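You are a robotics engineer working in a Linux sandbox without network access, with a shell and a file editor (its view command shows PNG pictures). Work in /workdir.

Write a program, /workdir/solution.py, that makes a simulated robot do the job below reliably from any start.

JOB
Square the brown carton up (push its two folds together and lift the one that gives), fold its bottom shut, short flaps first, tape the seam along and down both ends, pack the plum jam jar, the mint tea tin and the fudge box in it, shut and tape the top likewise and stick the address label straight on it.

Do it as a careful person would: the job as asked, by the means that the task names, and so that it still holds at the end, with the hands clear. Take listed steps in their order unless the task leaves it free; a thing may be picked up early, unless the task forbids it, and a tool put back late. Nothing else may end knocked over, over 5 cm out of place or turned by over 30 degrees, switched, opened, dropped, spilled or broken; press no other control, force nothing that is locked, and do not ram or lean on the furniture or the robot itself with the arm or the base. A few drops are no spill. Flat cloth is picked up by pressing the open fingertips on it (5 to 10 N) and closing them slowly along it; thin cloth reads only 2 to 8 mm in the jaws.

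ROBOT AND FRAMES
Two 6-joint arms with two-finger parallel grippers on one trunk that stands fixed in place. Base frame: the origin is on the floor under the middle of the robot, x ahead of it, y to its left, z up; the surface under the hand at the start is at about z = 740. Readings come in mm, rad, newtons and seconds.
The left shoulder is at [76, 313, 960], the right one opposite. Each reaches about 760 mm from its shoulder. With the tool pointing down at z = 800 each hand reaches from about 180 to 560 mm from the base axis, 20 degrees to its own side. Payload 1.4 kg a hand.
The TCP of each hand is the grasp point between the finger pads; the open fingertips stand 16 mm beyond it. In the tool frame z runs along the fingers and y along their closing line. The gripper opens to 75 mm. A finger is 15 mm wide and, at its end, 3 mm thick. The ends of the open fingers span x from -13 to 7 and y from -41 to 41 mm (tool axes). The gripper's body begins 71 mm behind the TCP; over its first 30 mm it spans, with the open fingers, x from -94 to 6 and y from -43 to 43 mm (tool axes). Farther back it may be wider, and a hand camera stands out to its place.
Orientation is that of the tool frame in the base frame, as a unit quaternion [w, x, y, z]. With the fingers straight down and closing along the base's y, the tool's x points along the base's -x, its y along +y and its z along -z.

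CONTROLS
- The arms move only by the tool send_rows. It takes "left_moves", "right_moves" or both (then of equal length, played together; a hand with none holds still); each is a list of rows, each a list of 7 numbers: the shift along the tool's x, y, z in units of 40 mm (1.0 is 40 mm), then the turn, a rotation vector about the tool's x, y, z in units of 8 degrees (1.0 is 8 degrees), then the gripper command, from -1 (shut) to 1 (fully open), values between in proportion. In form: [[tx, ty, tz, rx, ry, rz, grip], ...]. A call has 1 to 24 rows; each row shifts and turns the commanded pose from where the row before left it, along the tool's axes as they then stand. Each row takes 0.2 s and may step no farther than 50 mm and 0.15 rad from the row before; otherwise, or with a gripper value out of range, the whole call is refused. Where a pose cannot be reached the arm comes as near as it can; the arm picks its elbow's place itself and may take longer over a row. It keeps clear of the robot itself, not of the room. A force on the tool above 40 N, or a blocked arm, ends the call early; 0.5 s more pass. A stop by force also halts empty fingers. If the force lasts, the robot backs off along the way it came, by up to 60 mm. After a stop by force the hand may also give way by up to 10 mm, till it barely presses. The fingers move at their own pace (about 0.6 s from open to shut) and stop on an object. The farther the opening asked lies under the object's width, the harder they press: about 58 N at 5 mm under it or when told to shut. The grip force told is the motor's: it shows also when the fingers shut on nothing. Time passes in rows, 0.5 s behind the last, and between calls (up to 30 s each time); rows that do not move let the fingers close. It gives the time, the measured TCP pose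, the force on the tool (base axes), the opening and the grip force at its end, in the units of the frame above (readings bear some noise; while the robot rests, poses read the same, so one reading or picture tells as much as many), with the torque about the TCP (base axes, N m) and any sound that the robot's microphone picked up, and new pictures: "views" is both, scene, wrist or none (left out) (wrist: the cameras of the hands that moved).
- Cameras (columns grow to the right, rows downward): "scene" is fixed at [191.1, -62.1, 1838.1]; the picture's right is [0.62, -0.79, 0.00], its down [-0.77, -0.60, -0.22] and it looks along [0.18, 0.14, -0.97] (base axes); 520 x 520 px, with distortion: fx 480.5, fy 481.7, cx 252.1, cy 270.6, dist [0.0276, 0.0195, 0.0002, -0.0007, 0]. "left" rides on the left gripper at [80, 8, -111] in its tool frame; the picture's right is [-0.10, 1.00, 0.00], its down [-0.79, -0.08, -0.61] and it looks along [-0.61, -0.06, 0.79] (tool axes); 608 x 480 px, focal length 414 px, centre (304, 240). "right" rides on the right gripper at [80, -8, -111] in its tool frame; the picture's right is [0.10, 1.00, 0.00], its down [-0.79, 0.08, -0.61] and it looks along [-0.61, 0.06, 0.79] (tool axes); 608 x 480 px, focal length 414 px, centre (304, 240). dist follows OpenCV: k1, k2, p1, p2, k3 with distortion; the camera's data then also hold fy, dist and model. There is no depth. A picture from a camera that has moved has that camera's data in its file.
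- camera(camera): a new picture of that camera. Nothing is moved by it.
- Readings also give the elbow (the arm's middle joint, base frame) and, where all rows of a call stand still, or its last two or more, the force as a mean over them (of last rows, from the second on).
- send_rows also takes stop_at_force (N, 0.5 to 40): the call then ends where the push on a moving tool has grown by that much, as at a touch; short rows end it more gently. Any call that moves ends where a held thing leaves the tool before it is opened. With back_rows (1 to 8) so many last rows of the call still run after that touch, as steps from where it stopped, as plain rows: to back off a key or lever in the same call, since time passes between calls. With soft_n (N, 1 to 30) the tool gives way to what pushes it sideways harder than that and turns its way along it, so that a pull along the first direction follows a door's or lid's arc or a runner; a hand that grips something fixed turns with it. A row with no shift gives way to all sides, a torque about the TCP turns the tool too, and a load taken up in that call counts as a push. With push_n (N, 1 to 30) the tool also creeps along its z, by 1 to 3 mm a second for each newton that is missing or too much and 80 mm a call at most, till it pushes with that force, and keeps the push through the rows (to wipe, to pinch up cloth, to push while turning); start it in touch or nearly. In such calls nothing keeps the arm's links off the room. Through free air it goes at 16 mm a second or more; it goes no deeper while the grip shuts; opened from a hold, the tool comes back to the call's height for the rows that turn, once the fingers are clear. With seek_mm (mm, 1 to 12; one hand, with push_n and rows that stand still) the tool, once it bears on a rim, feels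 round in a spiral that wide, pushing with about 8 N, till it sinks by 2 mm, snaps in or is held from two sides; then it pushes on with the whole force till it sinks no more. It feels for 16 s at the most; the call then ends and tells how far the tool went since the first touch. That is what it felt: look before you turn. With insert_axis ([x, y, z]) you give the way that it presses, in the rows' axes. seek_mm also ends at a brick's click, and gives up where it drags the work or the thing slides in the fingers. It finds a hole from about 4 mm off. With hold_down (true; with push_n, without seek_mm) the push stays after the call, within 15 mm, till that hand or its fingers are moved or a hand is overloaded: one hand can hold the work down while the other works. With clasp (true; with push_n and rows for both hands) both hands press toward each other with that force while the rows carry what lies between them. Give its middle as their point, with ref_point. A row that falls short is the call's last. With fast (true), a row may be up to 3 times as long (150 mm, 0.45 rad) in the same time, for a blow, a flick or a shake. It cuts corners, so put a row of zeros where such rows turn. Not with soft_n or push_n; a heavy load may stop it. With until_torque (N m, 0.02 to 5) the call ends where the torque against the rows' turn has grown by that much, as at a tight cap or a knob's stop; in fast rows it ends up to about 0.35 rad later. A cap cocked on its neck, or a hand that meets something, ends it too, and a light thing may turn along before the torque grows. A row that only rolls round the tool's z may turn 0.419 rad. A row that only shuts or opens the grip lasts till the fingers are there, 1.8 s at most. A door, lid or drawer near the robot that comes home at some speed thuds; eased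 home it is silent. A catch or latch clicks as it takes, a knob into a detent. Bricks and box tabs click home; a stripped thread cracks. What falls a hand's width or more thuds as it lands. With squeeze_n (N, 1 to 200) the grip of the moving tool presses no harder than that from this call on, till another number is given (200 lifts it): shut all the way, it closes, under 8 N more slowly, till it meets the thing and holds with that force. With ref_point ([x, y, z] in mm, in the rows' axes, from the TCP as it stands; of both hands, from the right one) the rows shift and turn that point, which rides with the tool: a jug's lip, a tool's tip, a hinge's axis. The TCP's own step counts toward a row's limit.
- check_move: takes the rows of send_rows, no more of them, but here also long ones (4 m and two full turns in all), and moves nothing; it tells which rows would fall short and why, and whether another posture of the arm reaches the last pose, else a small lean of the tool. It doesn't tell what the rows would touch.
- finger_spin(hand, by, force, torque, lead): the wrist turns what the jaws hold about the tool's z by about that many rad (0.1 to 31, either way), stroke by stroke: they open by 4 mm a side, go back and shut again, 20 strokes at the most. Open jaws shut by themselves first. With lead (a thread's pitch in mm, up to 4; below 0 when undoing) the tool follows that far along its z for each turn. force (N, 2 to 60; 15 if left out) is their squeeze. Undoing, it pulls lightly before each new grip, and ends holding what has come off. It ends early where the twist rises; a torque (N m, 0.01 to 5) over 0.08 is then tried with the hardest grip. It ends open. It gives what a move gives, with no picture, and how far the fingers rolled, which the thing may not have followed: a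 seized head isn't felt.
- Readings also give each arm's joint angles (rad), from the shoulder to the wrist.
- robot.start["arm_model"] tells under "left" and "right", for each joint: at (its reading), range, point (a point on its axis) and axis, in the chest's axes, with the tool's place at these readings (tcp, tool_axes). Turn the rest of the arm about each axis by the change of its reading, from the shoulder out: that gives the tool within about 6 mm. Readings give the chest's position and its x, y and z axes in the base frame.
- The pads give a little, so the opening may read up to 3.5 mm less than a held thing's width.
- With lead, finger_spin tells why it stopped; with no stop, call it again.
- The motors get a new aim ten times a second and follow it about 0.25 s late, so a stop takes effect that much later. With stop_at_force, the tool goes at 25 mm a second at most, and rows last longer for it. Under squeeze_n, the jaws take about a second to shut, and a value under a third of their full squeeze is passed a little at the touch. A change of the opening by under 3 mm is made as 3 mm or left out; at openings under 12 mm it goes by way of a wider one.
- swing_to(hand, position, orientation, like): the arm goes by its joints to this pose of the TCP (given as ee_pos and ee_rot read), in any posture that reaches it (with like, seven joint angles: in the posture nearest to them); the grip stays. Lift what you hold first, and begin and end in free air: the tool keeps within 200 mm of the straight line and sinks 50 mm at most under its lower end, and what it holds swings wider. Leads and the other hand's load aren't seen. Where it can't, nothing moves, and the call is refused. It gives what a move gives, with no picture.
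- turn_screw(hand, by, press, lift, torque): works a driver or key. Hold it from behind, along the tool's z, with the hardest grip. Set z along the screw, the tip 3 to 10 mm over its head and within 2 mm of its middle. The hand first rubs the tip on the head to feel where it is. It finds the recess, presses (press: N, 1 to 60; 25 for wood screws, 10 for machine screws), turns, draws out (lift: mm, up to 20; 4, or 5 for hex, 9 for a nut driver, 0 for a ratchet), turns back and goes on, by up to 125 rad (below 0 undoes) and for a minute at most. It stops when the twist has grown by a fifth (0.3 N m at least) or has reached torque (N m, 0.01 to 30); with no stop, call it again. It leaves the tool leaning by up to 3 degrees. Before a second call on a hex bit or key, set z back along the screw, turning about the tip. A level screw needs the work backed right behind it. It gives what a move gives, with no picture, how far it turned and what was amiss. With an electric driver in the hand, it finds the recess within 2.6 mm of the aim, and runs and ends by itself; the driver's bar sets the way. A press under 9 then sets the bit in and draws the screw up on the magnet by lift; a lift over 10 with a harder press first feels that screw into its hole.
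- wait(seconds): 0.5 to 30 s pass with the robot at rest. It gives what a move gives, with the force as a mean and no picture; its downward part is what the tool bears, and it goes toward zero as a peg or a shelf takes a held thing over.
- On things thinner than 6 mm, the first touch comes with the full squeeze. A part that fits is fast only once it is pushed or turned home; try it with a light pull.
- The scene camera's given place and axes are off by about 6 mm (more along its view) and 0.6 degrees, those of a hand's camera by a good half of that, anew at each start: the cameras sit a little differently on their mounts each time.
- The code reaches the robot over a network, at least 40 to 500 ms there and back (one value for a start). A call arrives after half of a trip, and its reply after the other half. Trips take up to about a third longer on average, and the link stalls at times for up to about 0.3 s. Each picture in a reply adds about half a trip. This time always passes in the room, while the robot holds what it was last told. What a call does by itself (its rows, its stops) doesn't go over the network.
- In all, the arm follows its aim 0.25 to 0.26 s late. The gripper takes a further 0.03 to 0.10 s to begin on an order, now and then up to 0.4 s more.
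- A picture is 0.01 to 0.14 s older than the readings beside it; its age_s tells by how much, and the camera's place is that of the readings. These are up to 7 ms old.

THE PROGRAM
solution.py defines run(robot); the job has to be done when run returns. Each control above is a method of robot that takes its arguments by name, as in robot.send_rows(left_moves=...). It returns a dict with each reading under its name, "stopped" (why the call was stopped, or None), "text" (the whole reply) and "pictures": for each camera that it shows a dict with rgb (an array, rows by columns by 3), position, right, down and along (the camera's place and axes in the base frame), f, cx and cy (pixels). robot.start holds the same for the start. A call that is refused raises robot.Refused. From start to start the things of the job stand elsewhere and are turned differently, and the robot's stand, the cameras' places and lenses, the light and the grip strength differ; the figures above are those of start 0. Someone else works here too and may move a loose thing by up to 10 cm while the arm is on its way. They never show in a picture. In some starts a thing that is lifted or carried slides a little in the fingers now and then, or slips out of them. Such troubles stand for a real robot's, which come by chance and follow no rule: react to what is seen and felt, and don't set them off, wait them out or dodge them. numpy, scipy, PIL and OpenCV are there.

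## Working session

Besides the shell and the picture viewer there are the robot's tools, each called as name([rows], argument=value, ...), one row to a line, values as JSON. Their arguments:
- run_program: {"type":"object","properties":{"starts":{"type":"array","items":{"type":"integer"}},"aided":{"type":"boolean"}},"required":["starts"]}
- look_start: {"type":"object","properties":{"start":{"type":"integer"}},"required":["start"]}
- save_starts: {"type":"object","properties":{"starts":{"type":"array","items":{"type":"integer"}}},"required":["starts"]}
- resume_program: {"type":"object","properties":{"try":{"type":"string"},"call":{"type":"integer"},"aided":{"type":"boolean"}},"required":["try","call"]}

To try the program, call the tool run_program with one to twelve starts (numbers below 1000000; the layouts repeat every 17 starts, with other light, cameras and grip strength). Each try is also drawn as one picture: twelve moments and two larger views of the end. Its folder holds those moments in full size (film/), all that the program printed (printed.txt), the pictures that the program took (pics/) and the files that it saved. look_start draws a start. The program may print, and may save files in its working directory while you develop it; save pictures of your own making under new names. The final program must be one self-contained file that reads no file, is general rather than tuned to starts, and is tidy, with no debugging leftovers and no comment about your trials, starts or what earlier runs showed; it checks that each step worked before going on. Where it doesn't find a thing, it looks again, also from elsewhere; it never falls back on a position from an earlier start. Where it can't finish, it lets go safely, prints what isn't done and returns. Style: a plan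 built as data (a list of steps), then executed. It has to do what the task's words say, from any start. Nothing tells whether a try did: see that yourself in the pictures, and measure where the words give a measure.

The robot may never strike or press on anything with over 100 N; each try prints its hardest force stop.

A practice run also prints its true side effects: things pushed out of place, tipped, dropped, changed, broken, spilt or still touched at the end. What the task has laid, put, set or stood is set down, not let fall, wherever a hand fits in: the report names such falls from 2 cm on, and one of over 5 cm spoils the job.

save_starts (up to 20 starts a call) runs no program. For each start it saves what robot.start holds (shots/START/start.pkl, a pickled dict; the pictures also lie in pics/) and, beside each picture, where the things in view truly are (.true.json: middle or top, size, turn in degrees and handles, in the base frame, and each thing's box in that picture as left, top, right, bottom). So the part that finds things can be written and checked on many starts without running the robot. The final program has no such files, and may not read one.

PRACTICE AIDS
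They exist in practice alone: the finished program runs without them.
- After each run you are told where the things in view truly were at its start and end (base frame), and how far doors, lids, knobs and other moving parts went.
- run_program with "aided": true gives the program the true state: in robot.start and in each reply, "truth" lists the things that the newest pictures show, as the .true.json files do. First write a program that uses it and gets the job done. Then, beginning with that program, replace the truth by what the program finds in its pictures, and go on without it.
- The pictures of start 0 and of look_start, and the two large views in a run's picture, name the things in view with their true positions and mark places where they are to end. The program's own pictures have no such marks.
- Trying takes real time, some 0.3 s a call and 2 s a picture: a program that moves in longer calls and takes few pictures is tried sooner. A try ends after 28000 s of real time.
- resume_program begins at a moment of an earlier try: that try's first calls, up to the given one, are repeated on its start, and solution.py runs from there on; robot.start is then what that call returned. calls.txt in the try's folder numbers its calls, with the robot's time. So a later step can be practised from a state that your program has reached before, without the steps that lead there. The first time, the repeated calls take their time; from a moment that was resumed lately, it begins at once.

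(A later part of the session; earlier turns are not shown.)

run_program(starts=[102,103,104,105,106,107,109,110,111,112,114,116], aided=true)

```text
start 102: the program ran to its end; ended at 250 s after 104 calls; force stops 0; side effects: none; picture: runs/091_start102/film.png
truly, at the start (base frame, mm): brown carton middle [376.0, 7.0, 742.0], turned -97.0 degrees; plum jam jar middle [562.0, 210.0, 778.0], turned 177.0 degrees; brown carton inside top [332.0, 12.0, 818.0], turned -97.0 degrees; mint tea tin middle [457.0, 216.0, 779.0], turned 177.0 degrees; fudge box middle [512.0, 298.0, 764.0], turned 179.0 degrees; address label middle [516.0, -343.0, 815.0], turned -106.0 degrees; brown carton back bottom flap middle [269.0, -131.0, 751.0], turned to 0.0 degrees (shut 90.0, open 0.0); brown carton back wall middle [357.0, -142.0, 751.0], turned to 178.0 degrees (shut 90.0, open 0.0); brown carton front bottom flap middle [288.0, 18.0, 742.0], turned to 0.0 degrees (shut 90.0, open 0.0); brown carton left bottom flap middle [296.0, 52.0, 748.0], turned to 0.0 degrees (shut 90.0, open 0.0); brown carton left wall middle [381.0, 41.0, 748.0], turned to 2.0 degrees (shut 90.0, open 0.0); brown carton back top flap middle [445.0, -153.0, 751.0], turned to 0.0 degrees (shut 90.0, open 0.0); brown carton front top flap middle [464.0, -5.0, 742.0], turned to 0.0 degrees (shut 90.0, open 0.0); brown carton left top flap middle [465.0, 31.0, 748.0], turned to 0.0 degrees (shut 90.0, open 0.0); gift tray middle [509.0, 253.0, 746.0], turned 177.0 degrees
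truly, at the end (base frame, mm): brown carton middle [449.0, -19.0, 742.0], turned -118.0 degrees; plum jam jar middle [562.0, 210.0, 778.0], turned 177.0 degrees; brown carton inside top [409.0, 2.0, 818.0], turned -118.0 degrees; mint tea tin middle [457.0, 216.0, 779.0], turned 177.0 degrees; fudge box middle [512.0, 298.0, 764.0], turned 179.0 degrees; address label middle [516.0, -343.0, 815.0], turned -106.0 degrees; brown carton right wall middle [376.0, -158.0, 802.0], turned to 52.7 degrees (shut 90.0, open 0.0); brown carton back wall middle [406.0, -99.0, 865.0], turned to 127.3 degrees (shut 90.0, open 0.0); brown carton right bottom flap middle [300.0, -119.0, 802.0], turned to -0.7 degrees (shut 90.0, open 0.0); brown carton right top flap middle [451.0, -197.0, 802.0], turned to -0.0 degrees (shut 90.0, open 0.0); brown carton back bottom flap middle [328.0, -58.0, 864.0], turned to 1.5 degrees (shut 90.0, open 0.0); brown carton back top flap middle [485.0, -141.0, 865.0], turned to 0.0 degrees (shut 90.0, open 0.0); brown carton left bottom flap middle [404.0, 79.0, 805.0], turned to 0.1 degrees (shut 90.0, open 0.0); label feeder middle [541.0, -350.0, 777.0], turned -106.0 degrees; gift tray middle [509.0, 253.0, 746.0], turned 177.0 degrees; blue tape gun middle [422.0, -552.0, 769.0], turned -15.0 degrees
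truly, parts that move: brown carton back bottom flap turns from 90 (shut) to 0 (open) degrees: 0 at the start, 0 to 4.1 on the way, 1.5 at the end; brown carton back wall turns from 90 (shut) to 0 (open) degrees: 178 at the start, 74 to 178 on the way, 127.3 at the end; brown carton front bottom flap turns from 90 (shut) to 0 (open) degrees: 0 at the start, 0 to 0.6 on the way, 0 at the end; brown carton left bottom flap turns from 90 (shut) to 0 (open) degrees: 0 at the start, 0 to 0.1 on the way, 0.1 at the end; brown carton left wall turns from 90 (shut) to 0 (open) degrees: 2 at the start, 2 to 106 on the way, 52.7 at the end; brown carton back top flap turns from 90 (shut) to 0 (open) degrees: 0 at the start, 0 to 0 on the way, 0 at the end; brown carton front top flap turns from 90 (shut) to 0 (open) degrees: 0 at the start, 0 to 0.9 on the way, 0.9 at the end; brown carton left top flap turns from 90 (shut) to 0 (open) degrees: 0 at the start, 0 to 0 on the way, 0 at the end

start 103: the program ran to its end; ended at 287 s after 127 calls; force stops 0; side effects: none; picture: runs/091_start103/film.png
truly, at the start (base frame, mm): brown carton middle [375.0, 33.0, 742.0], turned -79.0 degrees; plum jam jar middle [619.0, 331.0, 778.0], turned -176.0 degrees; brown carton inside top [331.0, 24.0, 818.0], turned -79.0 degrees; mint tea tin middle [515.0, 325.0, 779.0], turned -176.0 degrees; fudge box middle [559.0, 413.0, 764.0], turned -174.0 degrees; address label middle [470.0, -307.0, 815.0], turned -81.0 degrees; brown carton back bottom flap middle [317.0, -131.0, 751.0], turned to 0.0 degrees (shut 90.0, open 0.0); brown carton front bottom flap middle [287.0, 16.0, 742.0], turned to 0.0 degrees (shut 90.0, open 0.0); brown carton left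 bottom flap middle [284.0, 51.0, 748.0], turned to 0.0 degrees (shut 90.0, open 0.0); brown carton back wall middle [404.0, -114.0, 751.0], turned to 178.0 degrees (shut 90.0, open 0.0); brown carton left wall middle [368.0, 67.0, 748.0], turned to 2.0 degrees (shut 90.0, open 0.0); brown carton back top flap middle [491.0, -97.0, 751.0], turned to 0.0 degrees (shut 90.0, open 0.0); brown carton front top flap middle [462.0, 50.0, 742.0], turned to 0.0 degrees (shut 90.0, open 0.0); brown carton left top flap middle [451.0, 84.0, 748.0], turned to 0.0 degrees (shut 90.0, open 0.0); label feeder middle [495.0, -303.0, 777.0], turned -81.0 degrees; gift tray middle [562.0, 368.0, 746.0], turned -176.0 degrees
truly, at the end (base frame, mm): brown carton middle [445.0, 68.0, 742.0], turned -106.0 degrees; plum jam jar middle [619.0, 331.0, 778.0], turned -176.0 degrees; brown carton inside top [402.0, 80.0, 819.0], turned -106.0 degrees; mint tea tin middle [515.0, 325.0, 779.0], turned -176.0 degrees; fudge box middle [559.0, 413.0, 764.0], turned -174.0 degrees; address label middle [470.0, -307.0, 815.0], turned -81.0 degrees; brown carton left bottom flap middle [380.0, 150.0, 801.0], turned to 0.1 degrees (shut 90.0, open 0.0); label feeder middle [495.0, -303.0, 777.0], turned -81.0 degrees; blue tape gun middle [428.0, -498.0, 769.0], turned 15.0 degrees; brown carton left wall middle [461.0, 127.0, 801.0], turned to 48.5 degrees (shut 90.0, open 0.0); brown carton right bottom flap middle [319.0, -64.0, 798.0], turned to -0.7 degrees (shut 90.0, open 0.0); brown carton right wall middle [400.0, -87.0, 799.0], turned to 48.5 degrees (shut 90.0, open 0.0); brown carton back wall middle [417.0, -28.0, 858.0], turned to 131.5 degrees (shut 90.0, open 0.0); brown carton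 back bottom flap middle [332.0, -4.0, 857.0], turned to 1.5 degrees (shut 90.0, open 0.0); gift tray middle [562.0, 368.0, 746.0], turned -176.0 degrees; brown carton right top flap middle [482.0, -111.0, 798.0], turned to -0.0 degrees (shut 90.0, open 0.0)
truly, parts that move: brown carton back bottom flap turns from 90 (shut) to 0 (open) degrees: 0 at the start, 0 to 4 on the way, 1.5 at the end; brown carton front bottom flap turns from 90 (shut) to 0 (open) degrees: 0 at the start, 0 to 0.6 on the way, -0 at the end; brown carton left bottom flap turns from 90 (shut) to 0 (open) degrees: 0 at the start, 0 to 0.1 on the way, 0.1 at the end; brown carton back wall turns from 90 (shut) to 0 (open) degrees: 178 at the start, 77.4 to 178 on the way, 131.5 at the end; brown carton left wall turns from 90 (shut) to 0 (open) degrees: 2 at the start, 2 to 102.6 on the way, 48.5 at the end; brown carton back top flap turns from 90 (shut) to 0 (open) degrees: 0 at the start, 0 to 0 on the way, 0 at the end; brown carton front top flap turns from 90 (shut) to 0 (open) degrees: 0 at the start, 0 to 0 on the way, 0 at the end; brown carton left top flap turns from 90 (shut) to 0 (open) degrees: 0 at the start, 0 to 0 on the way, 0 at the end

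start 104: the program ran to its end; ended at 370 s after 138 calls; force stops 0; side effects: none; picture: runs/091_start104/film.png
truly, at the start (base frame, mm): brown carton middle [463.0, 69.0, 742.0], turned -70.0 degrees; plum jam jar middle [590.0, 291.0, 778.0], turned 120.0 degrees; brown carton inside top [421.0, 54.0, 818.0], turned -70.0 degrees; mint tea tin middle [537.0, 382.0, 779.0], turned 120.0 degrees; fudge box middle [635.0, 381.0, 764.0], turned 122.0 degrees; address label middle [523.0, -301.0, 815.0], turned -90.0 degrees; brown carton front bottom flap middle [379.0, 39.0, 742.0], turned to 0.0 degrees (shut 90.0, open 0.0); brown carton left bottom flap middle [371.0, 73.0, 748.0], turned to 0.0 degrees (shut 90.0, open 0.0); brown carton back bottom flap middle [430.0, -103.0, 751.0], turned to 0.0 degrees (shut 90.0, open 0.0); brown carton left wall middle [451.0, 102.0, 748.0], turned to 2.0 degrees (shut 90.0, open 0.0); brown carton back wall middle [514.0, -73.0, 751.0], turned to 178.0 degrees (shut 90.0, open 0.0); brown carton left top flap middle [531.0, 130.0, 748.0], turned to 0.0 degrees (shut 90.0, open 0.0); brown carton front top flap middle [547.0, 99.0, 742.0], turned to 0.0 degrees (shut 90.0, open 0.0); brown carton back top flap middle [597.0, -42.0, 751.0], turned to 0.0 degrees (shut 90.0, open 0.0); label feeder middle [549.0, -301.0, 777.0], turned -90.0 degrees
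truly, at the end (base frame, mm): brown carton middle [415.0, 85.0, 742.0], turned -103.0 degrees; plum jam jar middle [590.0, 291.0, 778.0], turned 120.0 degrees; brown carton inside top [372.0, 95.0, 819.0], turned -103.0 degrees; mint tea tin middle [537.0, 382.0, 779.0], turned 120.0 degrees; fudge box middle [635.0, 381.0, 764.0], turned 122.0 degrees; address label middle [523.0, -301.0, 815.0], turned -90.0 degrees; brown carton left bottom flap middle [347.0, 165.0, 802.0], turned to 0.1 degrees (shut 90.0, open 0.0); brown carton left wall middle [430.0, 146.0, 802.0], turned to 49.6 degrees (shut 90.0, open 0.0); brown carton back bottom flap middle [307.0, 10.0, 859.0], turned to 1.5 degrees (shut 90.0, open 0.0); brown carton right wall middle [379.0, -71.0, 800.0], turned to 49.6 degrees (shut 90.0, open 0.0); label feeder middle [549.0, -301.0, 777.0], turned -90.0 degrees; brown carton right bottom flap middle [296.0, -52.0, 799.0], turned to -0.7 degrees (shut 90.0, open 0.0); blue tape gun middle [491.0, -485.0, 769.0], turned 6.0 degrees; brown carton back wall middle [393.0, -10.0, 860.0], turned to 130.4 degrees (shut 90.0, open 0.0); brown carton left top flap middle [512.0, 126.0, 801.0], turned to 1.4 degrees (shut 90.0, open 0.0); brown carton front bottom flap middle [329.0, 105.0, 742.0], turned to -0.0 degrees (shut 90.0, open 0.0)
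truly, parts that move: brown carton front bottom flap turns from 90 (shut) to 0 (open) degrees: 0 at the start, 0 to 1.1 on the way, -0 at the end; brown carton left bottom flap turns from 90 (shut) to 0 (open) degrees: 0 at the start, 0 to 0.1 on the way, 0.1 at the end; brown carton back bottom flap turns from 90 (shut) to 0 (open) degrees: 0 at the start, 0 to 5 on the way, 1.5 at the end; brown carton left wall turns from 90 (shut) to 0 (open) degrees: 2 at the start, 2 to 105.4 on the way, 49.6 at the end; brown carton back wall turns from 90 (shut) to 0 (open) degrees: 178 at the start, 74.6 to 178 on the way, 130.4 at the end; brown carton left top flap turns from 90 (shut) to 0 (open) degrees: 0 at the start, 0 to 1.4 on the way, 1.4 at the end; brown carton front top flap turns from 90 (shut) to 0 (open) degrees: 0 at the start, 0 to 1 on the way, 1 at the end; brown carton back top flap turns from 90 (shut) to 0 (open) degrees: 0 at the start, 0 to 0 on the way, 0 at the end

start 105: the program ran to its end; ended at 1016 s after 445 calls; force stops 0; side effects: none; picture: runs/091_start105/film.png
truly, at the start (base frame, mm): brown carton middle [466.0, 23.0, 742.0], turned -114.0 degrees; plum jam jar middle [590.0, 258.0, 778.0], turned 178.0 degrees; brown carton inside top [426.0, 41.0, 818.0], turned -114.0 degrees; mint tea tin middle [485.0, 262.0, 779.0], turned 178.0 degrees; fudge box middle [538.0, 345.0, 764.0], turned -180.0 degrees; address label middle [534.0, -308.0, 815.0], turned -95.0 degrees; brown carton back bottom flap middle [324.0, -78.0, 751.0], turned to 0.0 degrees (shut 90.0, open 0.0); brown carton back wall middle [405.0, -114.0, 751.0], turned to 178.0 degrees (shut 90.0, open 0.0); brown carton back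 top flap middle [486.0, -150.0, 751.0], turned to 0.0 degrees (shut 90.0, open 0.0); brown carton front bottom flap middle [385.0, 59.0, 742.0], turned to 0.0 degrees (shut 90.0, open 0.0); brown carton left bottom flap middle [403.0, 90.0, 748.0], turned to 0.0 degrees (shut 90.0, open 0.0); brown carton left wall middle [481.0, 55.0, 748.0], turned to 2.0 degrees (shut 90.0, open 0.0); brown carton front top flap middle [547.0, -14.0, 742.0], turned to 0.0 degrees (shut 90.0, open 0.0); brown carton left top flap middle [558.0, 20.0, 748.0], turned to 0.0 degrees (shut 90.0, open 0.0); label feeder middle [560.0, -310.0, 777.0], turned -95.0 degrees; gift tray middle [536.0, 300.0, 746.0], turned 178.0 degrees
truly, at the end (base frame, mm): brown carton middle [687.0, 71.0, 792.0], turned -9.0 degrees; plum jam jar middle [760.0, 20.0, 781.0], turned -159.0 degrees; brown carton inside top [675.0, -5.0, 748.0], turned -9.0 degrees; mint tea tin middle [751.0, -56.0, 782.0], turned 157.0 degrees; fudge box middle [675.0, -5.0, 767.0], turned 172.0 degrees; address label middle [534.0, -308.0, 815.0], turned -95.0 degrees; blue tape gun middle [413.0, -459.0, 769.0], turned 36.0 degrees; label feeder middle [560.0, -310.0, 777.0], turned -95.0 degrees; gift tray middle [536.0, 300.0, 746.0], turned 178.0 degrees
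truly, parts that move: brown carton back bottom flap turns from 90 (shut) to 0 (open) degrees: 0 at the start, -4.3 to 90.3 on the way, 90.1 at the end; brown carton back wall turns from 90 (shut) to 0 (open) degrees: 178 at the start, 45 to 178 on the way, 90.2 at the end; brown carton back top flap turns from 90 (shut) to 0 (open) degrees: 0 at the start, -0.5 to 13.8 on the way, 4.2 at the end; brown carton front bottom flap turns from 90 (shut) to 0 (open) degrees: 0 at the start, -0.7 to 90.3 on the way, 90.1 at the end; brown carton left bottom flap turns from 90 (shut) to 0 (open) degrees: 0 at the start, 0 to 90 on the way, 89.7 at the end; brown carton left wall turns from 90 (shut) to 0 (open) degrees: 2 at the start, 2 to 135 on the way, 89.8 at the end; brown carton front top flap turns from 90 (shut) to 0 (open) degrees: 0 at the start, -21.4 to 2.2 on the way, -9.1 at the end; brown carton left top flap turns from 90 (shut) to 0 (open) degrees: 0 at the start, -0.1 to 2.4 on the way, 1.3 at the end

start 106: the program ran to its end; ended at 1320 s after 536 calls; force stops 0; side effects: none; picture: runs/091_start106/film.png
truly, at the start (base frame, mm): brown carton middle [400.0, 92.0, 742.0], turned -92.0 degrees; plum jam jar middle [444.0, 467.0, 778.0], turned -49.0 degrees; brown carton inside top [356.0, 94.0, 818.0], turned -92.0 degrees; mint tea tin middle [513.0, 389.0, 779.0], turned -49.0 degrees; fudge box middle [416.0, 370.0, 764.0], turned -47.0 degrees; address label middle [465.0, -257.0, 815.0], turned -78.0 degrees; brown carton back bottom flap middle [306.0, -54.0, 751.0], turned to 0.0 degrees (shut 90.0, open 0.0); brown carton back wall middle [395.0, -58.0, 751.0], turned to 178.0 degrees (shut 90.0, open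 0.0); brown carton front bottom flap middle [311.0, 95.0, 742.0], turned to 0.0 degrees (shut 90.0, open 0.0); brown carton left bottom flap middle [317.0, 130.0, 748.0], turned to 0.0 degrees (shut 90.0, open 0.0); brown carton left wall middle [402.0, 127.0, 748.0], turned to 2.0 degrees (shut 90.0, open 0.0); brown carton back top flap middle [483.0, -61.0, 751.0], turned to 0.0 degrees (shut 90.0, open 0.0); brown carton front top flap middle [489.0, 89.0, 742.0], turned to 0.0 degrees (shut 90.0, open 0.0); brown carton left top flap middle [486.0, 124.0, 748.0], turned to 0.0 degrees (shut 90.0, open 0.0); label feeder middle [490.0, -251.0, 777.0], turned -78.0 degrees; gift tray middle [450.0, 400.0, 746.0], turned -49.0 degrees
truly, at the end (base frame, mm): brown carton middle [468.0, 142.0, 792.0], turned -16.0 degrees; plum jam jar middle [526.0, 96.0, 781.0], turned -52.0 degrees; brown carton inside top [448.0, 68.0, 748.0], turned -16.0 degrees; fudge box middle [448.0, 64.0, 767.0], turned -22.0 degrees; address label middle [465.0, -257.0, 815.0], turned -78.0 degrees; blue tape gun middle [331.0, -427.0, 769.0], turned 28.0 degrees; brown carton front top flap middle [461.0, 114.0, 868.0], turned to 49.8 degrees (shut 90.0, open 0.0); brown carton left top flap middle [377.0, 87.0, 840.0], turned to 88.3 degrees (shut 90.0, open 0.0); label feeder middle [490.0, -251.0, 777.0], turned -78.0 degrees; brown carton left wall middle [340.0, 97.0, 792.0], turned to 89.8 degrees (shut 90.0, open 0.0); gift tray middle [450.0, 400.0, 746.0], turned -49.0 degrees; brown carton back top flap middle [427.0, -7.0, 881.0], turned to -1.4 degrees (shut 90.0, open 0.0)
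truly, parts that move: brown carton back bottom flap turns from 90 (shut) to 0 (open) degrees: 0 at the start, -4.7 to 90.3 on the way, 90 at the end; brown carton back wall turns from 90 (shut) to 0 (open) degrees: 178 at the start, 45 to 178 on the way, 90.2 at the end; brown carton front bottom flap turns from 90 (shut) to 0 (open) degrees: 0 at the start, 0 to 90.3 on the way, 90 at the end; brown carton left bottom flap turns from 90 (shut) to 0 (open) degrees: 0 at the start, 0 to 104.9 on the way, 89.8 at the end; brown carton left wall turns from 90 (shut) to 0 (open) degrees: 2 at the start, 2 to 135 on the way, 89.8 at the end; brown carton back top flap turns from 90 (shut) to 0 (open) degrees: 0 at the start, -7.8 to 8.6 on the way, -1.4 at the end; brown carton front top flap turns from 90 (shut) to 0 (open) degrees: 0 at the start, -4.4 to 90.3 on the way, 49.8 at the end; brown carton left top flap turns from 90 (shut) to 0 (open) degrees: 0 at the start, 0 to 163 on the way, 88.3 at the end

start 107: the program ran to its end; ended at 717 s after 340 calls; force stops 0; side effects: none; picture: runs/091_start107/film.png
truly, at the start (base frame, mm): brown carton middle [455.0, 100.0, 742.0], turned -90.0 degrees; plum jam jar middle [629.0, 470.0, 778.0], turned -42.0 degrees; brown carton inside top [410.0, 100.0, 818.0], turned -90.0 degrees; mint tea tin middle [707.0, 399.0, 779.0], turned -42.0 degrees; fudge box middle [613.0, 370.0, 764.0], turned -40.0 degrees; address label middle [524.0, -255.0, 815.0], turned -90.0 degrees; brown carton back bottom flap middle [366.0, -50.0, 751.0], turned to 0.0 degrees (shut 90.0, open 0.0); brown carton left bottom flap middle [370.0, 135.0, 748.0], turned to 0.0 degrees (shut 90.0, open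 0.0); brown carton front bottom flap middle [366.0, 100.0, 742.0], turned to 0.0 degrees (shut 90.0, open 0.0); brown carton back wall middle [455.0, -50.0, 751.0], turned to 178.0 degrees (shut 90.0, open 0.0); brown carton left wall middle [455.0, 135.0, 748.0], turned to 2.0 degrees (shut 90.0, open 0.0); brown carton back top flap middle [544.0, -50.0, 751.0], turned to 0.0 degrees (shut 90.0, open 0.0); brown carton left top flap middle [540.0, 135.0, 748.0], turned to 0.0 degrees (shut 90.0, open 0.0); brown carton front top flap middle [544.0, 100.0, 742.0], turned to 0.0 degrees (shut 90.0, open 0.0); label feeder middle [550.0, -255.0, 777.0], turned -90.0 degrees; gift tray middle [643.0, 403.0, 746.0], turned -42.0 degrees
truly, at the end (base frame, mm): brown carton middle [461.0, 119.0, 792.0], turned -12.0 degrees; plum jam jar middle [629.0, 470.0, 778.0], turned -42.0 degrees; brown carton inside top [446.0, 44.0, 748.0], turned -12.0 degrees; mint tea tin middle [707.0, 399.0, 779.0], turned -42.0 degrees; fudge box middle [613.0, 370.0, 764.0], turned -40.0 degrees; address label middle [524.0, -255.0, 815.0], turned -90.0 degrees; brown carton left top flap middle [337.0, 66.0, 877.0], turned to 1.1 degrees (shut 90.0, open 0.0); brown carton front top flap middle [461.0, 119.0, 881.0], turned to -0.2 degrees (shut 90.0, open 0.0); blue tape gun middle [447.0, -431.0, 769.0], turned 48.0 degrees; brown carton back top flap middle [431.0, -31.0, 881.0], turned to 1.4 degrees (shut 90.0, open 0.0); brown carton left wall middle [336.0, 66.0, 792.0], turned to 89.9 degrees (shut 90.0, open 0.0); label feeder middle [550.0, -255.0, 777.0], turned -90.0 degrees
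truly, parts that move: brown carton back bottom flap turns from 90 (shut) to 0 (open) degrees: 0 at the start, -3.8 to 90.3 on the way, 90.2 at the end; brown carton left bottom flap turns from 90 (shut) to 0 (open) degrees: 0 at the start, 0 to 105 on the way, 89.9 at the end; brown carton front bottom flap turns from 90 (shut) to 0 (open) degrees: 0 at the start, 0 to 90.3 on the way, 90.3 at the end; brown carton back wall turns from 90 (shut) to 0 (open) degrees: 178 at the start, 45 to 178 on the way, 90.1 at the end; brown carton left wall turns from 90 (shut) to 0 (open) degrees: 2 at the start, 2 to 135 on the way, 89.9 at the end; brown carton back top flap turns from 90 (shut) to 0 (open) degrees: 0 at the start, -1.4 to 7.5 on the way, 1.4 at the end; brown carton left top flap turns from 90 (shut) to 0 (open) degrees: 0 at the start, 0 to 1.1 on the way, 1.1 at the end; brown carton front top flap turns from 90 (shut) to 0 (open) degrees: 0 at the start, -3.5 to 3.6 on the way, -0.2 at the end

start 109: the program ran to its end; ended at 104 s after 49 calls; force stops 0; side effects: none; picture: runs/091_start109/film.png
truly, at the start (base frame, mm): brown carton middle [521.0, 78.0, 742.0], turned -70.0 degrees; plum jam jar middle [443.0, 323.0, 778.0], turned 57.0 degrees; brown carton inside top [480.0, 63.0, 818.0], turned -70.0 degrees; mint tea tin middle [499.0, 412.0, 779.0], turned 57.0 degrees; fudge box middle [544.0, 324.0, 764.0], turned 59.0 degrees; address label middle [559.0, -257.0, 815.0], turned -98.0 degrees; brown carton front bottom flap middle [438.0, 47.0, 742.0], turned to 0.0 degrees (shut 90.0, open 0.0); brown carton left bottom flap middle [430.0, 82.0, 748.0], turned to 0.0 degrees (shut 90.0, open 0.0); brown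 carton back bottom flap middle [490.0, -93.0, 751.0], turned to 0.0 degrees (shut 90.0, open 0.0); brown carton right bottom flap middle [506.0, -125.0, 744.0], turned to -0.0 degrees (shut 90.0, open 0.0); brown carton left wall middle [509.0, 111.0, 748.0], turned to 2.0 degrees (shut 90.0, open 0.0); brown carton back wall middle [574.0, -62.0, 751.0], turned to 178.0 degrees (shut 90.0, open 0.0); brown carton left top flap middle [589.0, 141.0, 748.0], turned to 0.0 degrees (shut 90.0, open 0.0); brown carton front top flap middle [605.0, 109.0, 742.0], turned to 0.0 degrees (shut 90.0, open 0.0); gift tray middle [506.0, 348.0, 746.0], turned 57.0 degrees; label feeder middle [585.0, -260.0, 777.0], turned -98.0 degrees
truly, at the end (base frame, mm): brown carton middle [521.0, 78.0, 742.0], turned -70.0 degrees; plum jam jar middle [443.0, 323.0, 778.0], turned 57.0 degrees; brown carton inside top [480.0, 63.0, 818.0], turned -70.0 degrees; mint tea tin middle [499.0, 412.0, 779.0], turned 57.0 degrees; fudge box middle [544.0, 324.0, 764.0], turned 59.0 degrees; address label middle [559.0, -257.0, 815.0], turned -98.0 degrees; gift tray middle [506.0, 348.0, 746.0], turned 57.0 degrees; blue tape gun middle [527.0, -447.0, 769.0], turned -15.0 degrees; label feeder middle [585.0, -260.0, 777.0], turned -98.0 degrees
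truly, parts that move: brown carton front bottom flap turns from 90 (shut) to 0 (open) degrees: 0 at the start, 0 to 0 on the way, 0 at the end; brown carton left bottom flap turns from 90 (shut) to 0 (open) degrees: 0 at the start, 0 to 0 on the way, 0 at the end; brown carton back bottom flap turns from 90 (shut) to 0 (open) degrees: 0 at the start, 0 to 0 on the way, 0 at the end; brown carton right bottom flap turns from 90 (shut) to 0 (open) degrees: -0 at the start, -0 to -0 on the way, -0 at the end; brown carton left wall turns from 90 (shut) to 0 (open) degrees: 2 at the start, 2 to 2 on the way, 2 at the end; brown carton back wall turns from 90 (shut) to 0 (open) degrees: 178 at the start, 178 to 178 on the way, 178 at the end; brown carton left top flap turns from 90 (shut) to 0 (open) degrees: 0 at the start, 0 to 0 on the way, 0 at the end; brown carton front top flap turns from 90 (shut) to 0 (open) degrees: 0 at the start, 0 to 0 on the way, 0 at the end

start 110: the program ran to its end; ended at 270 s after 107 calls; force stops 0; side effects: pk carton front bottom is still touched; picture: runs/091_start110/film.png
truly, at the start (base frame, mm): brown carton middle [382.0, 91.0, 742.0], turned -75.0 degrees; plum jam jar middle [616.0, 450.0, 778.0], turned -108.0 degrees; brown carton inside top [339.0, 79.0, 818.0], turned -75.0 degrees; mint tea tin middle [583.0, 350.0, 779.0], turned -108.0 degrees; fudge box middle [518.0, 424.0, 764.0], turned -106.0 degrees; address label middle [537.0, -268.0, 815.0], turned -85.0 degrees; brown carton front bottom flap middle [296.0, 67.0, 742.0], turned to 0.0 degrees (shut 90.0, open 0.0); brown carton back bottom flap middle [336.0, -77.0, 751.0], turned to 0.0 degrees (shut 90.0, open 0.0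); brown carton left bottom flap middle [290.0, 102.0, 748.0], turned to 0.0 degrees (shut 90.0, open 0.0); brown carton back wall middle [421.0, -54.0, 751.0], turned to 178.0 degrees (shut 90.0, open 0.0); brown carton left wall middle [372.0, 125.0, 748.0], turned to 2.0 degrees (shut 90.0, open 0.0); brown carton left top flap middle [454.0, 147.0, 748.0], turned to 0.0 degrees (shut 90.0, open 0.0); brown carton front top flap middle [467.0, 114.0, 742.0], turned to 0.0 degrees (shut 90.0, open 0.0); brown carton back top flap middle [507.0, -30.0, 751.0], turned to 0.0 degrees (shut 90.0, open 0.0); gift tray middle [561.0, 410.0, 746.0], turned -108.0 degrees; label feeder middle [563.0, -266.0, 777.0], turned -85.0 degrees
truly, at the end (base frame, mm): brown carton middle [445.0, 85.0, 742.0], turned -98.0 degrees; plum jam jar middle [616.0, 450.0, 778.0], turned -108.0 degrees; brown carton inside top [401.0, 91.0, 818.0], turned -98.0 degrees; mint tea tin middle [583.0, 350.0, 779.0], turned -108.0 degrees; fudge box middle [518.0, 424.0, 764.0], turned -106.0 degrees; address label middle [537.0, -268.0, 815.0], turned -85.0 degrees; brown carton front bottom flap middle [357.0, 96.0, 742.0], turned to -0.0 degrees (shut 90.0, open 0.0); brown carton left bottom flap middle [369.0, 160.0, 804.0], turned to 0.1 degrees (shut 90.0, open 0.0); brown carton left wall middle [453.0, 149.0, 804.0], turned to 51.9 degrees (shut 90.0, open 0.0); brown carton back bottom flap middle [345.0, 5.0, 863.0], turned to 0.6 degrees (shut 90.0, open 0.0); brown carton right bottom flap middle [340.0, -60.0, 801.0], turned to -0.0 degrees (shut 90.0, open 0.0); brown carton back wall middle [433.0, -7.0, 864.0], turned to 128.1 degrees (shut 90.0, open 0.0); brown carton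 front top flap middle [533.0, 73.0, 742.0], turned to 0.0 degrees (shut 90.0, open 0.0); brown carton left top flap middle [538.0, 138.0, 804.0], turned to 0.6 degrees (shut 90.0, open 0.0); brown carton right wall middle [424.0, -72.0, 802.0], turned to 51.9 degrees (shut 90.0, open 0.0); brown carton back top flap middle [521.0, -19.0, 864.0], turned to 0.0 degrees (shut 90.0, open 0.0)
truly, parts that move: brown carton front bottom flap turns from 90 (shut) to 0 (open) degrees: 0 at the start, 0 to 0.5 on the way, -0 at the end; brown carton back bottom flap turns from 90 (shut) to 0 (open) degrees: 0 at the start, 0 to 0.6 on the way, 0.6 at the end; brown carton left bottom flap turns from 90 (shut) to 0 (open) degrees: 0 at the start, 0 to 0.1 on the way, 0.1 at the end; brown carton back wall turns from 90 (shut) to 0 (open) degrees: 178 at the start, 75.2 to 178 on the way, 128.1 at the end; brown carton left wall turns from 90 (shut) to 0 (open) degrees: 2 at the start, 2 to 104.8 on the way, 51.9 at the end; brown carton left top flap turns from 90 (shut) to 0 (open) degrees: 0 at the start, 0 to 0.6 on the way, 0.6 at the end; brown carton front top flap turns from 90 (shut) to 0 (open) degrees: 0 at the start, 0 to 0 on the way, 0 at the end; brown carton back top flap turns from 90 (shut) to 0 (open) degrees: 0 at the start, 0 to 0 on the way, 0 at the end

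start 111: the program ran to its end; ended at 295 s after 127 calls; force stops 0; side effects: none; picture: runs/091_start111/film.png
truly, at the start (base frame, mm): brown carton middle [355.0, 100.0, 742.0], turned -90.0 degrees; plum jam jar middle [471.0, 364.0, 778.0], turned 102.0 degrees; brown carton inside top [310.0, 100.0, 818.0], turned -90.0 degrees; mint tea tin middle [450.0, 467.0, 779.0], turned 102.0 degrees; fudge box middle [543.0, 435.0, 764.0], turned 104.0 degrees; address label middle [424.0, -255.0, 815.0], turned -90.0 degrees; brown carton back bottom flap middle [266.0, -50.0, 751.0], turned to 0.0 degrees (shut 90.0, open 0.0); brown carton back wall middle [355.0, -50.0, 751.0], turned to 178.0 degrees (shut 90.0, open 0.0); brown carton front bottom flap middle [266.0, 100.0, 742.0], turned to 0.0 degrees (shut 90.0, open 0.0); brown carton left bottom flap middle [270.0, 135.0, 748.0], turned to 0.0 degrees (shut 90.0, open 0.0); brown carton back top flap middle [444.0, -50.0, 751.0], turned to 0.0 degrees (shut 90.0, open 0.0); brown carton left wall middle [355.0, 135.0, 748.0], turned to 2.0 degrees (shut 90.0, open 0.0); brown carton front top flap middle [444.0, 100.0, 742.0], turned to 0.0 degrees (shut 90.0, open 0.0); brown carton left top flap middle [440.0, 135.0, 748.0], turned to 0.0 degrees (shut 90.0, open 0.0); label feeder middle [450.0, -255.0, 777.0], turned -90.0 degrees; gift tray middle [499.0, 426.0, 746.0], turned 102.0 degrees
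truly, at the end (base frame, mm): brown carton middle [453.0, 127.0, 742.0], turned -103.0 degrees; plum jam jar middle [471.0, 364.0, 778.0], turned 102.0 degrees; brown carton inside top [410.0, 137.0, 819.0], turned -103.0 degrees; mint tea tin middle [450.0, 467.0, 779.0], turned 102.0 degrees; fudge box middle [543.0, 435.0, 764.0], turned 104.0 degrees; address label middle [424.0, -255.0, 815.0], turned -90.0 degrees; brown carton left bottom flap middle [384.0, 207.0, 802.0], turned to 0.1 degrees (shut 90.0, open 0.0); blue tape gun middle [390.0, -410.0, 769.0], turned 0.0 degrees; label feeder middle [450.0, -255.0, 777.0], turned -90.0 degrees; brown carton left wall middle [467.0, 189.0, 802.0], turned to 49.4 degrees (shut 90.0, open 0.0); brown carton back bottom flap middle [345.0, 52.0, 860.0], turned to 0.0 degrees (shut 90.0, open 0.0); gift tray middle [499.0, 426.0, 746.0], turned 102.0 degrees; brown carton front bottom flap middle [367.0, 147.0, 742.0], turned to -0.0 degrees (shut 90.0, open 0.0); brown carton back wall middle [432.0, 32.0, 860.0], turned to 130.6 degrees (shut 90.0, open 0.0); brown carton left top flap middle [550.0, 170.0, 801.0], turned to 1.1 degrees (shut 90.0, open 0.0); brown carton right bottom flap middle [336.0, -10.0, 799.0], turned to -0.0 degrees (shut 90.0, open 0.0)
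truly, parts that move: brown carton back bottom flap turns from 90 (shut) to 0 (open) degrees: 0 at the start, 0 to 1.6 on the way, 0 at the end; brown carton back wall turns from 90 (shut) to 0 (open) degrees: 178 at the start, 76.3 to 178 on the way, 130.6 at the end; brown carton front bottom flap turns from 90 (shut) to 0 (open) degrees: 0 at the start, -0.1 to 0.1 on the way, -0 at the end; brown carton left bottom flap turns from 90 (shut) to 0 (open) degrees: 0 at the start, 0 to 0.1 on the way, 0.1 at the end; brown carton back top flap turns from 90 (shut) to 0 (open) degrees: 0 at the start, 0 to 0 on the way, 0 at the end; brown carton left wall turns from 90 (shut) to 0 (open) degrees: 2 at the start, 2 to 103.7 on the way, 49.4 at the end; brown carton front top flap turns from 90 (shut) to 0 (open) degrees: 0 at the start, 0 to 0.2 on the way, 0.2 at the end; brown carton left top flap turns from 90 (shut) to 0 (open) degrees: 0 at the start, 0 to 1.1 on the way, 1.1 at the end

start 112: the program ran to its end; ended at 1084 s after 464 calls; force stops 0; side effects: none; picture: runs/091_start112/film.png
truly, at the start (base frame, mm): brown carton middle [449.0, 54.0, 742.0], turned -93.0 degrees; plum jam jar middle [568.0, 406.0, 778.0], turned -66.0 degrees; brown carton inside top [404.0, 57.0, 818.0], turned -93.0 degrees; mint tea tin middle [611.0, 310.0, 779.0], turned -66.0 degrees; fudge box middle [513.0, 320.0, 764.0], turned -64.0 degrees; address label middle [485.0, -311.0, 815.0], turned -96.0 degrees; blue tape gun middle [473.0, -493.0, 769.0], turned 1.0 degrees; label feeder middle [511.0, -314.0, 777.0], turned -96.0 degrees; brown carton right bottom flap middle [354.0, -126.0, 744.0], turned to -0.0 degrees (shut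 90.0, open 0.0); brown carton right wall middle [439.0, -131.0, 744.0], turned to 2.0 degrees (shut 90.0, open 0.0); brown carton back bottom flap middle [352.0, -91.0, 751.0], turned to 0.0 degrees (shut 90.0, open 0.0); brown carton back wall middle [441.0, -95.0, 751.0], turned to 178.0 degrees (shut 90.0, open 0.0); gift tray middle [554.0, 339.0, 746.0], turned -66.0 degrees
truly, at the end (base frame, mm): brown carton middle [468.0, 85.0, 792.0], turned -21.0 degrees; brown carton inside top [441.0, 13.0, 748.0], turned -21.0 degrees; fudge box middle [447.0, 11.0, 767.0], turned -21.0 degrees; address label middle [485.0, -311.0, 815.0], turned -96.0 degrees; blue tape gun middle [410.0, -492.0, 769.0], turned 31.0 degrees; brown carton back top flap middle [413.0, -60.0, 881.0], turned to -0.9 degrees (shut 90.0, open 0.0); label feeder middle [511.0, -314.0, 777.0], turned -96.0 degrees; brown carton front top flap middle [468.0, 85.0, 881.0], turned to 0.1 degrees (shut 90.0, open 0.0); brown carton left top flap middle [372.0, 39.0, 841.0], turned to 87.2 degrees (shut 90.0, open 0.0); brown carton left wall middle [336.0, 52.0, 792.0], turned to 89.9 degrees (shut 90.0, open 0.0); brown carton back wall middle [414.0, -59.0, 792.0], turned to 90.1 degrees (shut 90.0, open 0.0); gift tray middle [554.0, 339.0, 746.0], turned -66.0 degrees
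truly, parts that move: brown carton right bottom flap turns from 90 (shut) to 0 (open) degrees: -0 at the start, -0.7 to 165.9 on the way, 89.7 at the end; brown carton right wall turns from 90 (shut) to 0 (open) degrees: 2 at the start, 2 to 135 on the way, 89.9 at the end; brown carton back bottom flap turns from 90 (shut) to 0 (open) degrees: 0 at the start, -4.8 to 90.3 on the way, 90 at the end; brown carton back wall turns from 90 (shut) to 0 (open) degrees: 178 at the start, 45 to 178 on the way, 90.1 at the end; brown carton left bottom flap turns from 90 (shut) to 0 (open) degrees: 0 at the start, 0 to 105.6 on the way, 89.7 at the end; brown carton left wall turns from 90 (shut) to 0 (open) degrees: 2 at the start, 2 to 135 on the way, 89.9 at the end; brown carton front bottom flap turns from 90 (shut) to 0 (open) degrees: 0 at the start, 0 to 90.3 on the way, 90 at the end; brown carton left top flap turns from 90 (shut) to 0 (open) degrees: 0 at the start, 0 to 165.4 on the way, 87.2 at the end

start 114: the program ran to its end; ended at 283 s after 128 calls; force stops 0; side effects: none; picture: runs/091_start114/film.png
truly, at the start (base frame, mm): brown carton middle [477.0, 86.0, 742.0], turned -82.0 degrees; plum jam jar middle [600.0, 461.0, 778.0], turned -44.0 degrees; brown carton inside top [433.0, 80.0, 818.0], turned -82.0 degrees; mint tea tin middle [676.0, 388.0, 779.0], turned -44.0 degrees; fudge box middle [581.0, 362.0, 764.0], turned -42.0 degrees; address label middle [524.0, -250.0, 815.0], turned -97.0 degrees; brown carton back bottom flap middle [409.0, -75.0, 751.0], turned to 0.0 degrees (shut 90.0, open 0.0); brown carton front bottom flap middle [389.0, 74.0, 742.0], turned to 0.0 degrees (shut 90.0, open 0.0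); brown carton left bottom flap middle [388.0, 109.0, 748.0], turned to 0.0 degrees (shut 90.0, open 0.0); brown carton back wall middle [497.0, -63.0, 751.0], turned to 178.0 degrees (shut 90.0, open 0.0); brown carton left wall middle [472.0, 121.0, 748.0], turned to 2.0 degrees (shut 90.0, open 0.0); brown carton back top flap middle [585.0, -51.0, 751.0], turned to 0.0 degrees (shut 90.0, open 0.0); brown carton left top flap middle [557.0, 132.0, 748.0], turned to 0.0 degrees (shut 90.0, open 0.0); label feeder middle [550.0, -254.0, 777.0], turned -97.0 degrees; brown carton front top flap middle [565.0, 98.0, 742.0], turned to 0.0 degrees (shut 90.0, open 0.0); gift tray middle [612.0, 394.0, 746.0], turned -44.0 degrees
truly, at the end (base frame, mm): brown carton middle [438.0, 119.0, 742.0], turned -93.0 degrees; plum jam jar middle [600.0, 461.0, 778.0], turned -44.0 degrees; brown carton inside top [393.0, 122.0, 819.0], turned -93.0 degrees; mint tea tin middle [676.0, 388.0, 779.0], turned -44.0 degrees; fudge box middle [581.0, 362.0, 764.0], turned -42.0 degrees; address label middle [524.0, -250.0, 815.0], turned -97.0 degrees; brown carton left bottom flap middle [356.0, 186.0, 801.0], turned to 0.1 degrees (shut 90.0, open 0.0); brown carton left wall middle [441.0, 181.0, 801.0], turned to 48.7 degrees (shut 90.0, open 0.0); blue tape gun middle [494.0, -422.0, 769.0], turned 2.0 degrees; brown carton back bottom flap middle [344.0, 25.0, 857.0], turned to 1.5 degrees (shut 90.0, open 0.0); brown carton left top flap middle [526.0, 177.0, 801.0], turned to 0.0 degrees (shut 90.0, open 0.0); label feeder middle [550.0, -254.0, 777.0], turned -97.0 degrees; brown carton front bottom flap middle [349.0, 124.0, 742.0], turned to -0.0 degrees (shut 90.0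, open 0.0); brown carton back wall middle [433.0, 21.0, 858.0], turned to 131.3 degrees (shut 90.0, open 0.0); brown carton right bottom flap middle [344.0, -37.0, 798.0], turned to -0.7 degrees (shut 90.0, open 0.0); brown carton right wall middle [429.0, -41.0, 799.0], turned to 48.7 degrees (shut 90.0, open 0.0)
truly, parts that move: brown carton back bottom flap turns from 90 (shut) to 0 (open) degrees: 0 at the start, 0 to 3.8 on the way, 1.5 at the end; brown carton front bottom flap turns from 90 (shut) to 0 (open) degrees: 0 at the start, 0 to 0.8 on the way, -0 at the end; brown carton left bottom flap turns from 90 (shut) to 0 (open) degrees: 0 at the start, 0 to 0.1 on the way, 0.1 at the end; brown carton back wall turns from 90 (shut) to 0 (open) degrees: 178 at the start, 75.1 to 178 on the way, 131.3 at the end; brown carton left wall turns from 90 (shut) to 0 (open) degrees: 2 at the start, 2 to 104.9 on the way, 48.7 at the end; brown carton back top flap turns from 90 (shut) to 0 (open) degrees: 0 at the start, 0 to 0 on the way, 0 at the end; brown carton left top flap turns from 90 (shut) to 0 (open) degrees: 0 at the start, 0 to 0 on the way, 0 at the end; brown carton front top flap turns from 90 (shut) to 0 (open) degrees: 0 at the start, 0 to 0 on the way, 0 at the end

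start 116: the program ran to its end; ended at 366 s after 160 calls; force stops 0; side effects: none; picture: runs/091_start116/film.png
truly, at the start (base frame, mm): brown carton middle [319.0, 164.0, 742.0], turned -99.0 degrees; plum jam jar middle [442.0, 366.0, 778.0], turned 87.0 degrees; brown carton inside top [275.0, 171.0, 818.0], turned -99.0 degrees; mint tea tin middle [449.0, 470.0, 779.0], turned 87.0 degrees; fudge box middle [531.0, 415.0, 764.0], turned 89.0 degrees; address label middle [461.0, -262.0, 815.0], turned -76.0 degrees; brown carton back wall middle [295.0, 16.0, 751.0], turned to 178.0 degrees (shut 90.0, open 0.0); brown carton back bottom flap middle [207.0, 30.0, 751.0], turned to 0.0 degrees (shut 90.0, open 0.0); brown carton right wall middle [290.0, -19.0, 744.0], turned to 2.0 degrees (shut 90.0, open 0.0); brown carton right bottom flap middle [206.0, -5.0, 744.0], turned to -0.0 degrees (shut 90.0, open 0.0); brown carton back top flap middle [383.0, 2.0, 751.0], turned to 0.0 degrees (shut 90.0, open 0.0); brown carton front bottom flap middle [231.0, 178.0, 742.0], turned to 0.0 degrees (shut 90.0, open 0.0); brown carton right top flap middle [373.0, -32.0, 744.0], turned to -0.0 degrees (shut 90.0, open 0.0); brown carton left wall middle [324.0, 199.0, 748.0], turned to 2.0 degrees (shut 90.0, open 0.0); brown carton left bottom flap middle [240.0, 212.0, 748.0], turned to 0.0 degrees (shut 90.0, open 0.0); brown carton front top flap middle [406.0, 150.0, 742.0], turned to 0.0 degrees (shut 90.0, open 0.0)
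truly, at the end (base frame, mm): brown carton middle [416.0, 130.0, 742.0], turned -97.0 degrees; plum jam jar middle [442.0, 366.0, 778.0], turned 87.0 degrees; brown carton inside top [371.0, 135.0, 819.0], turned -97.0 degrees; mint tea tin middle [449.0, 470.0, 779.0], turned 87.0 degrees; fudge box middle [531.0, 415.0, 764.0], turned 89.0 degrees; address label middle [461.0, -262.0, 815.0], turned -76.0 degrees; brown carton left bottom flap middle [339.0, 203.0, 803.0], turned to 0.1 degrees (shut 90.0, open 0.0); brown carton left wall middle [423.0, 194.0, 803.0], turned to 50.6 degrees (shut 90.0, open 0.0); blue tape gun middle [362.0, -456.0, 769.0], turned -10.0 degrees; brown carton back bottom flap middle [317.0, 46.0, 861.0], turned to 0.9 degrees (shut 90.0, open 0.0); brown carton left top flap middle [507.0, 184.0, 802.0], turned to 1.2 degrees (shut 90.0, open 0.0); label feeder middle [486.0, -255.0, 777.0], turned -76.0 degrees; gift tray middle [486.0, 418.0, 746.0], turned 87.0 degrees; brown carton back wall middle [405.0, 36.0, 861.0], turned to 129.4 degrees (shut 90.0, open 0.0); brown carton front bottom flap middle [327.0, 141.0, 742.0], turned to -0.0 degrees (shut 90.0, open 0.0); brown carton back top flap middle [493.0, 26.0, 861.0], turned to 0.0 degrees (shut 90.0, open 0.0)
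truly, parts that move: brown carton back wall turns from 90 (shut) to 0 (open) degrees: 178 at the start, 74.6 to 178 on the way, 129.4 at the end; brown carton back bottom flap turns from 90 (shut) to 0 (open) degrees: 0 at the start, 0 to 2.5 on the way, 0.9 at the end; brown carton right wall turns from 90 (shut) to 0 (open) degrees: 2 at the start, 2 to 105.4 on the way, 50.6 at the end; brown carton right bottom flap turns from 90 (shut) to 0 (open) degrees: -0 at the start, -0 to -0 on the way, -0 at the end; brown carton back top flap turns from 90 (shut) to 0 (open) degrees: 0 at the start, 0 to 0 on the way, 0 at the end; brown carton front bottom flap turns from 90 (shut) to 0 (open) degrees: 0 at the start, 0 to 1 on the way, -0 at the end; brown carton right top flap turns from 90 (shut) to 0 (open) degrees: -0 at the start, -0 to -0 on the way, -0 at the end; brown carton left wall turns from 90 (shut) to 0 (open) degrees: 2 at the start, 2 to 105.4 on the way, 50.6 at the end
```

```bash
cd /workdir; ls -d runs/091*; for d in runs/091*; do echo "## $d $(grep -c . $d/out.txt) $(grep mark $d/out.txt | tail -1)"; grep -E "^trouble|GAVE|STOP|Traceback|Error|thud" $d/out.txt | cut -c1-170 | uniq -c; done
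```

```text
runs/091_start102
runs/091_start103
runs/091_start104
runs/091_start105
runs/091_start106
runs/091_start107
runs/091_start109
runs/091_start110
runs/091_start111
runs/091_start112
runs/091_start114
runs/091_start116
## runs/091_start102 26 == mark 5 call 104 t 249.3 real 397
      3 trouble as I set the carton square: no room for the carton
      1 GAVE UP no room for the carton
## runs/091_start103 37 == mark 5 call 102 t 239.4 real 392
      3 trouble as I set the carton square: the arm fell short of its way
      1 GAVE UP the arm fell short of its way
## runs/091_start104 33 == mark 5 call 113 t 310.3 real 455
      3 trouble as I set the carton square: the arm fell short of its way
      1 GAVE UP the arm fell short of its way
## runs/091_start105 107 == mark 20 call 406 t 932.1 real 1290
      1 trouble as I tape the bottom: the arm fell short of its way
      1 ValueError: Cannot align zero length primary vectors
## runs/091_start106 116 == mark 23 call 482 t 1173.6 real 1553
      1 trouble as I lift the fold that gives: the fingertip missed the lower flap's rim
      1   STOP 171 stopped in row 4 (left hand): the held thing left the tool; the commanded pose is now the measured one
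      1 trouble as I pack the plum jam jar: the plum jam jar met something on its way into the carton
      1   STOP 451 stopped in row 4 (left hand): the held thing left the tool; the commanded pose is now the measured one
      1   STOP 465 stopped in row 3 (right hand): the arm was blocked (hand on something outside); the commanded pose is now the measured one
      1 trouble as I fold the top's far short flap: stopped in row 3 (right hand): the arm was blocked (hand on something outside); the commanded pose is now the measured one
      1 GAVE UP it did not work
## runs/091_start107 81 == mark 17 call 304 t 671.9 real 977
      1   STOP 146 stopped in row 4 (left hand): the held thing left the tool; the commanded pose is now the measured one
      4 trouble as I pack the fudge box: no room or reach for the hands
      1 GAVE UP no room or reach for the hands
## runs/091_start109 24 == mark 1 call 46 t 83.6 real 117
      1 ValueError: Cannot align zero length primary vectors
## runs/091_start110 26 == mark 5 call 104 t 259.0 real 410
      1 trouble as I set the carton square: the arm fell short of its way
      1 GAVE UP no free way for the arm
## runs/091_start111 32 == mark 5 call 102 t 247.3 real 432
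      3 trouble as I set the carton square: the arm fell short of its way
      1 GAVE UP the arm fell short of its way
## runs/091_start112 107 == mark 22 call 431 t 1004.2 real 1327
      2 trouble as I set the carton square: the arm fell short of its way
      1   STOP 157 stopped in row 4 (left hand): the held thing left the tool; the commanded pose is now the measured one
      1   STOP 424 stopped in row 4 (left hand): the held thing left the tool; the commanded pose is now the measured one
      1 GAVE UP it did not work
## runs/091_start114 37 == mark 5 call 103 t 235.2 real 402
      3 trouble as I set the carton square: the arm fell short of its way
      1 GAVE UP the arm fell short of its way
## runs/091_start116 48 == mark 5 call 135 t 317.2 real 497
      1 trouble as I draw the flat carton within reach: the arm fell short of its way
      1 trouble as I lift the fold that gives: the fingertip missed the lower flap's rim
      3 trouble as I set the carton square: the arm fell short of its way
      1 GAVE UP the arm fell short of its way
```

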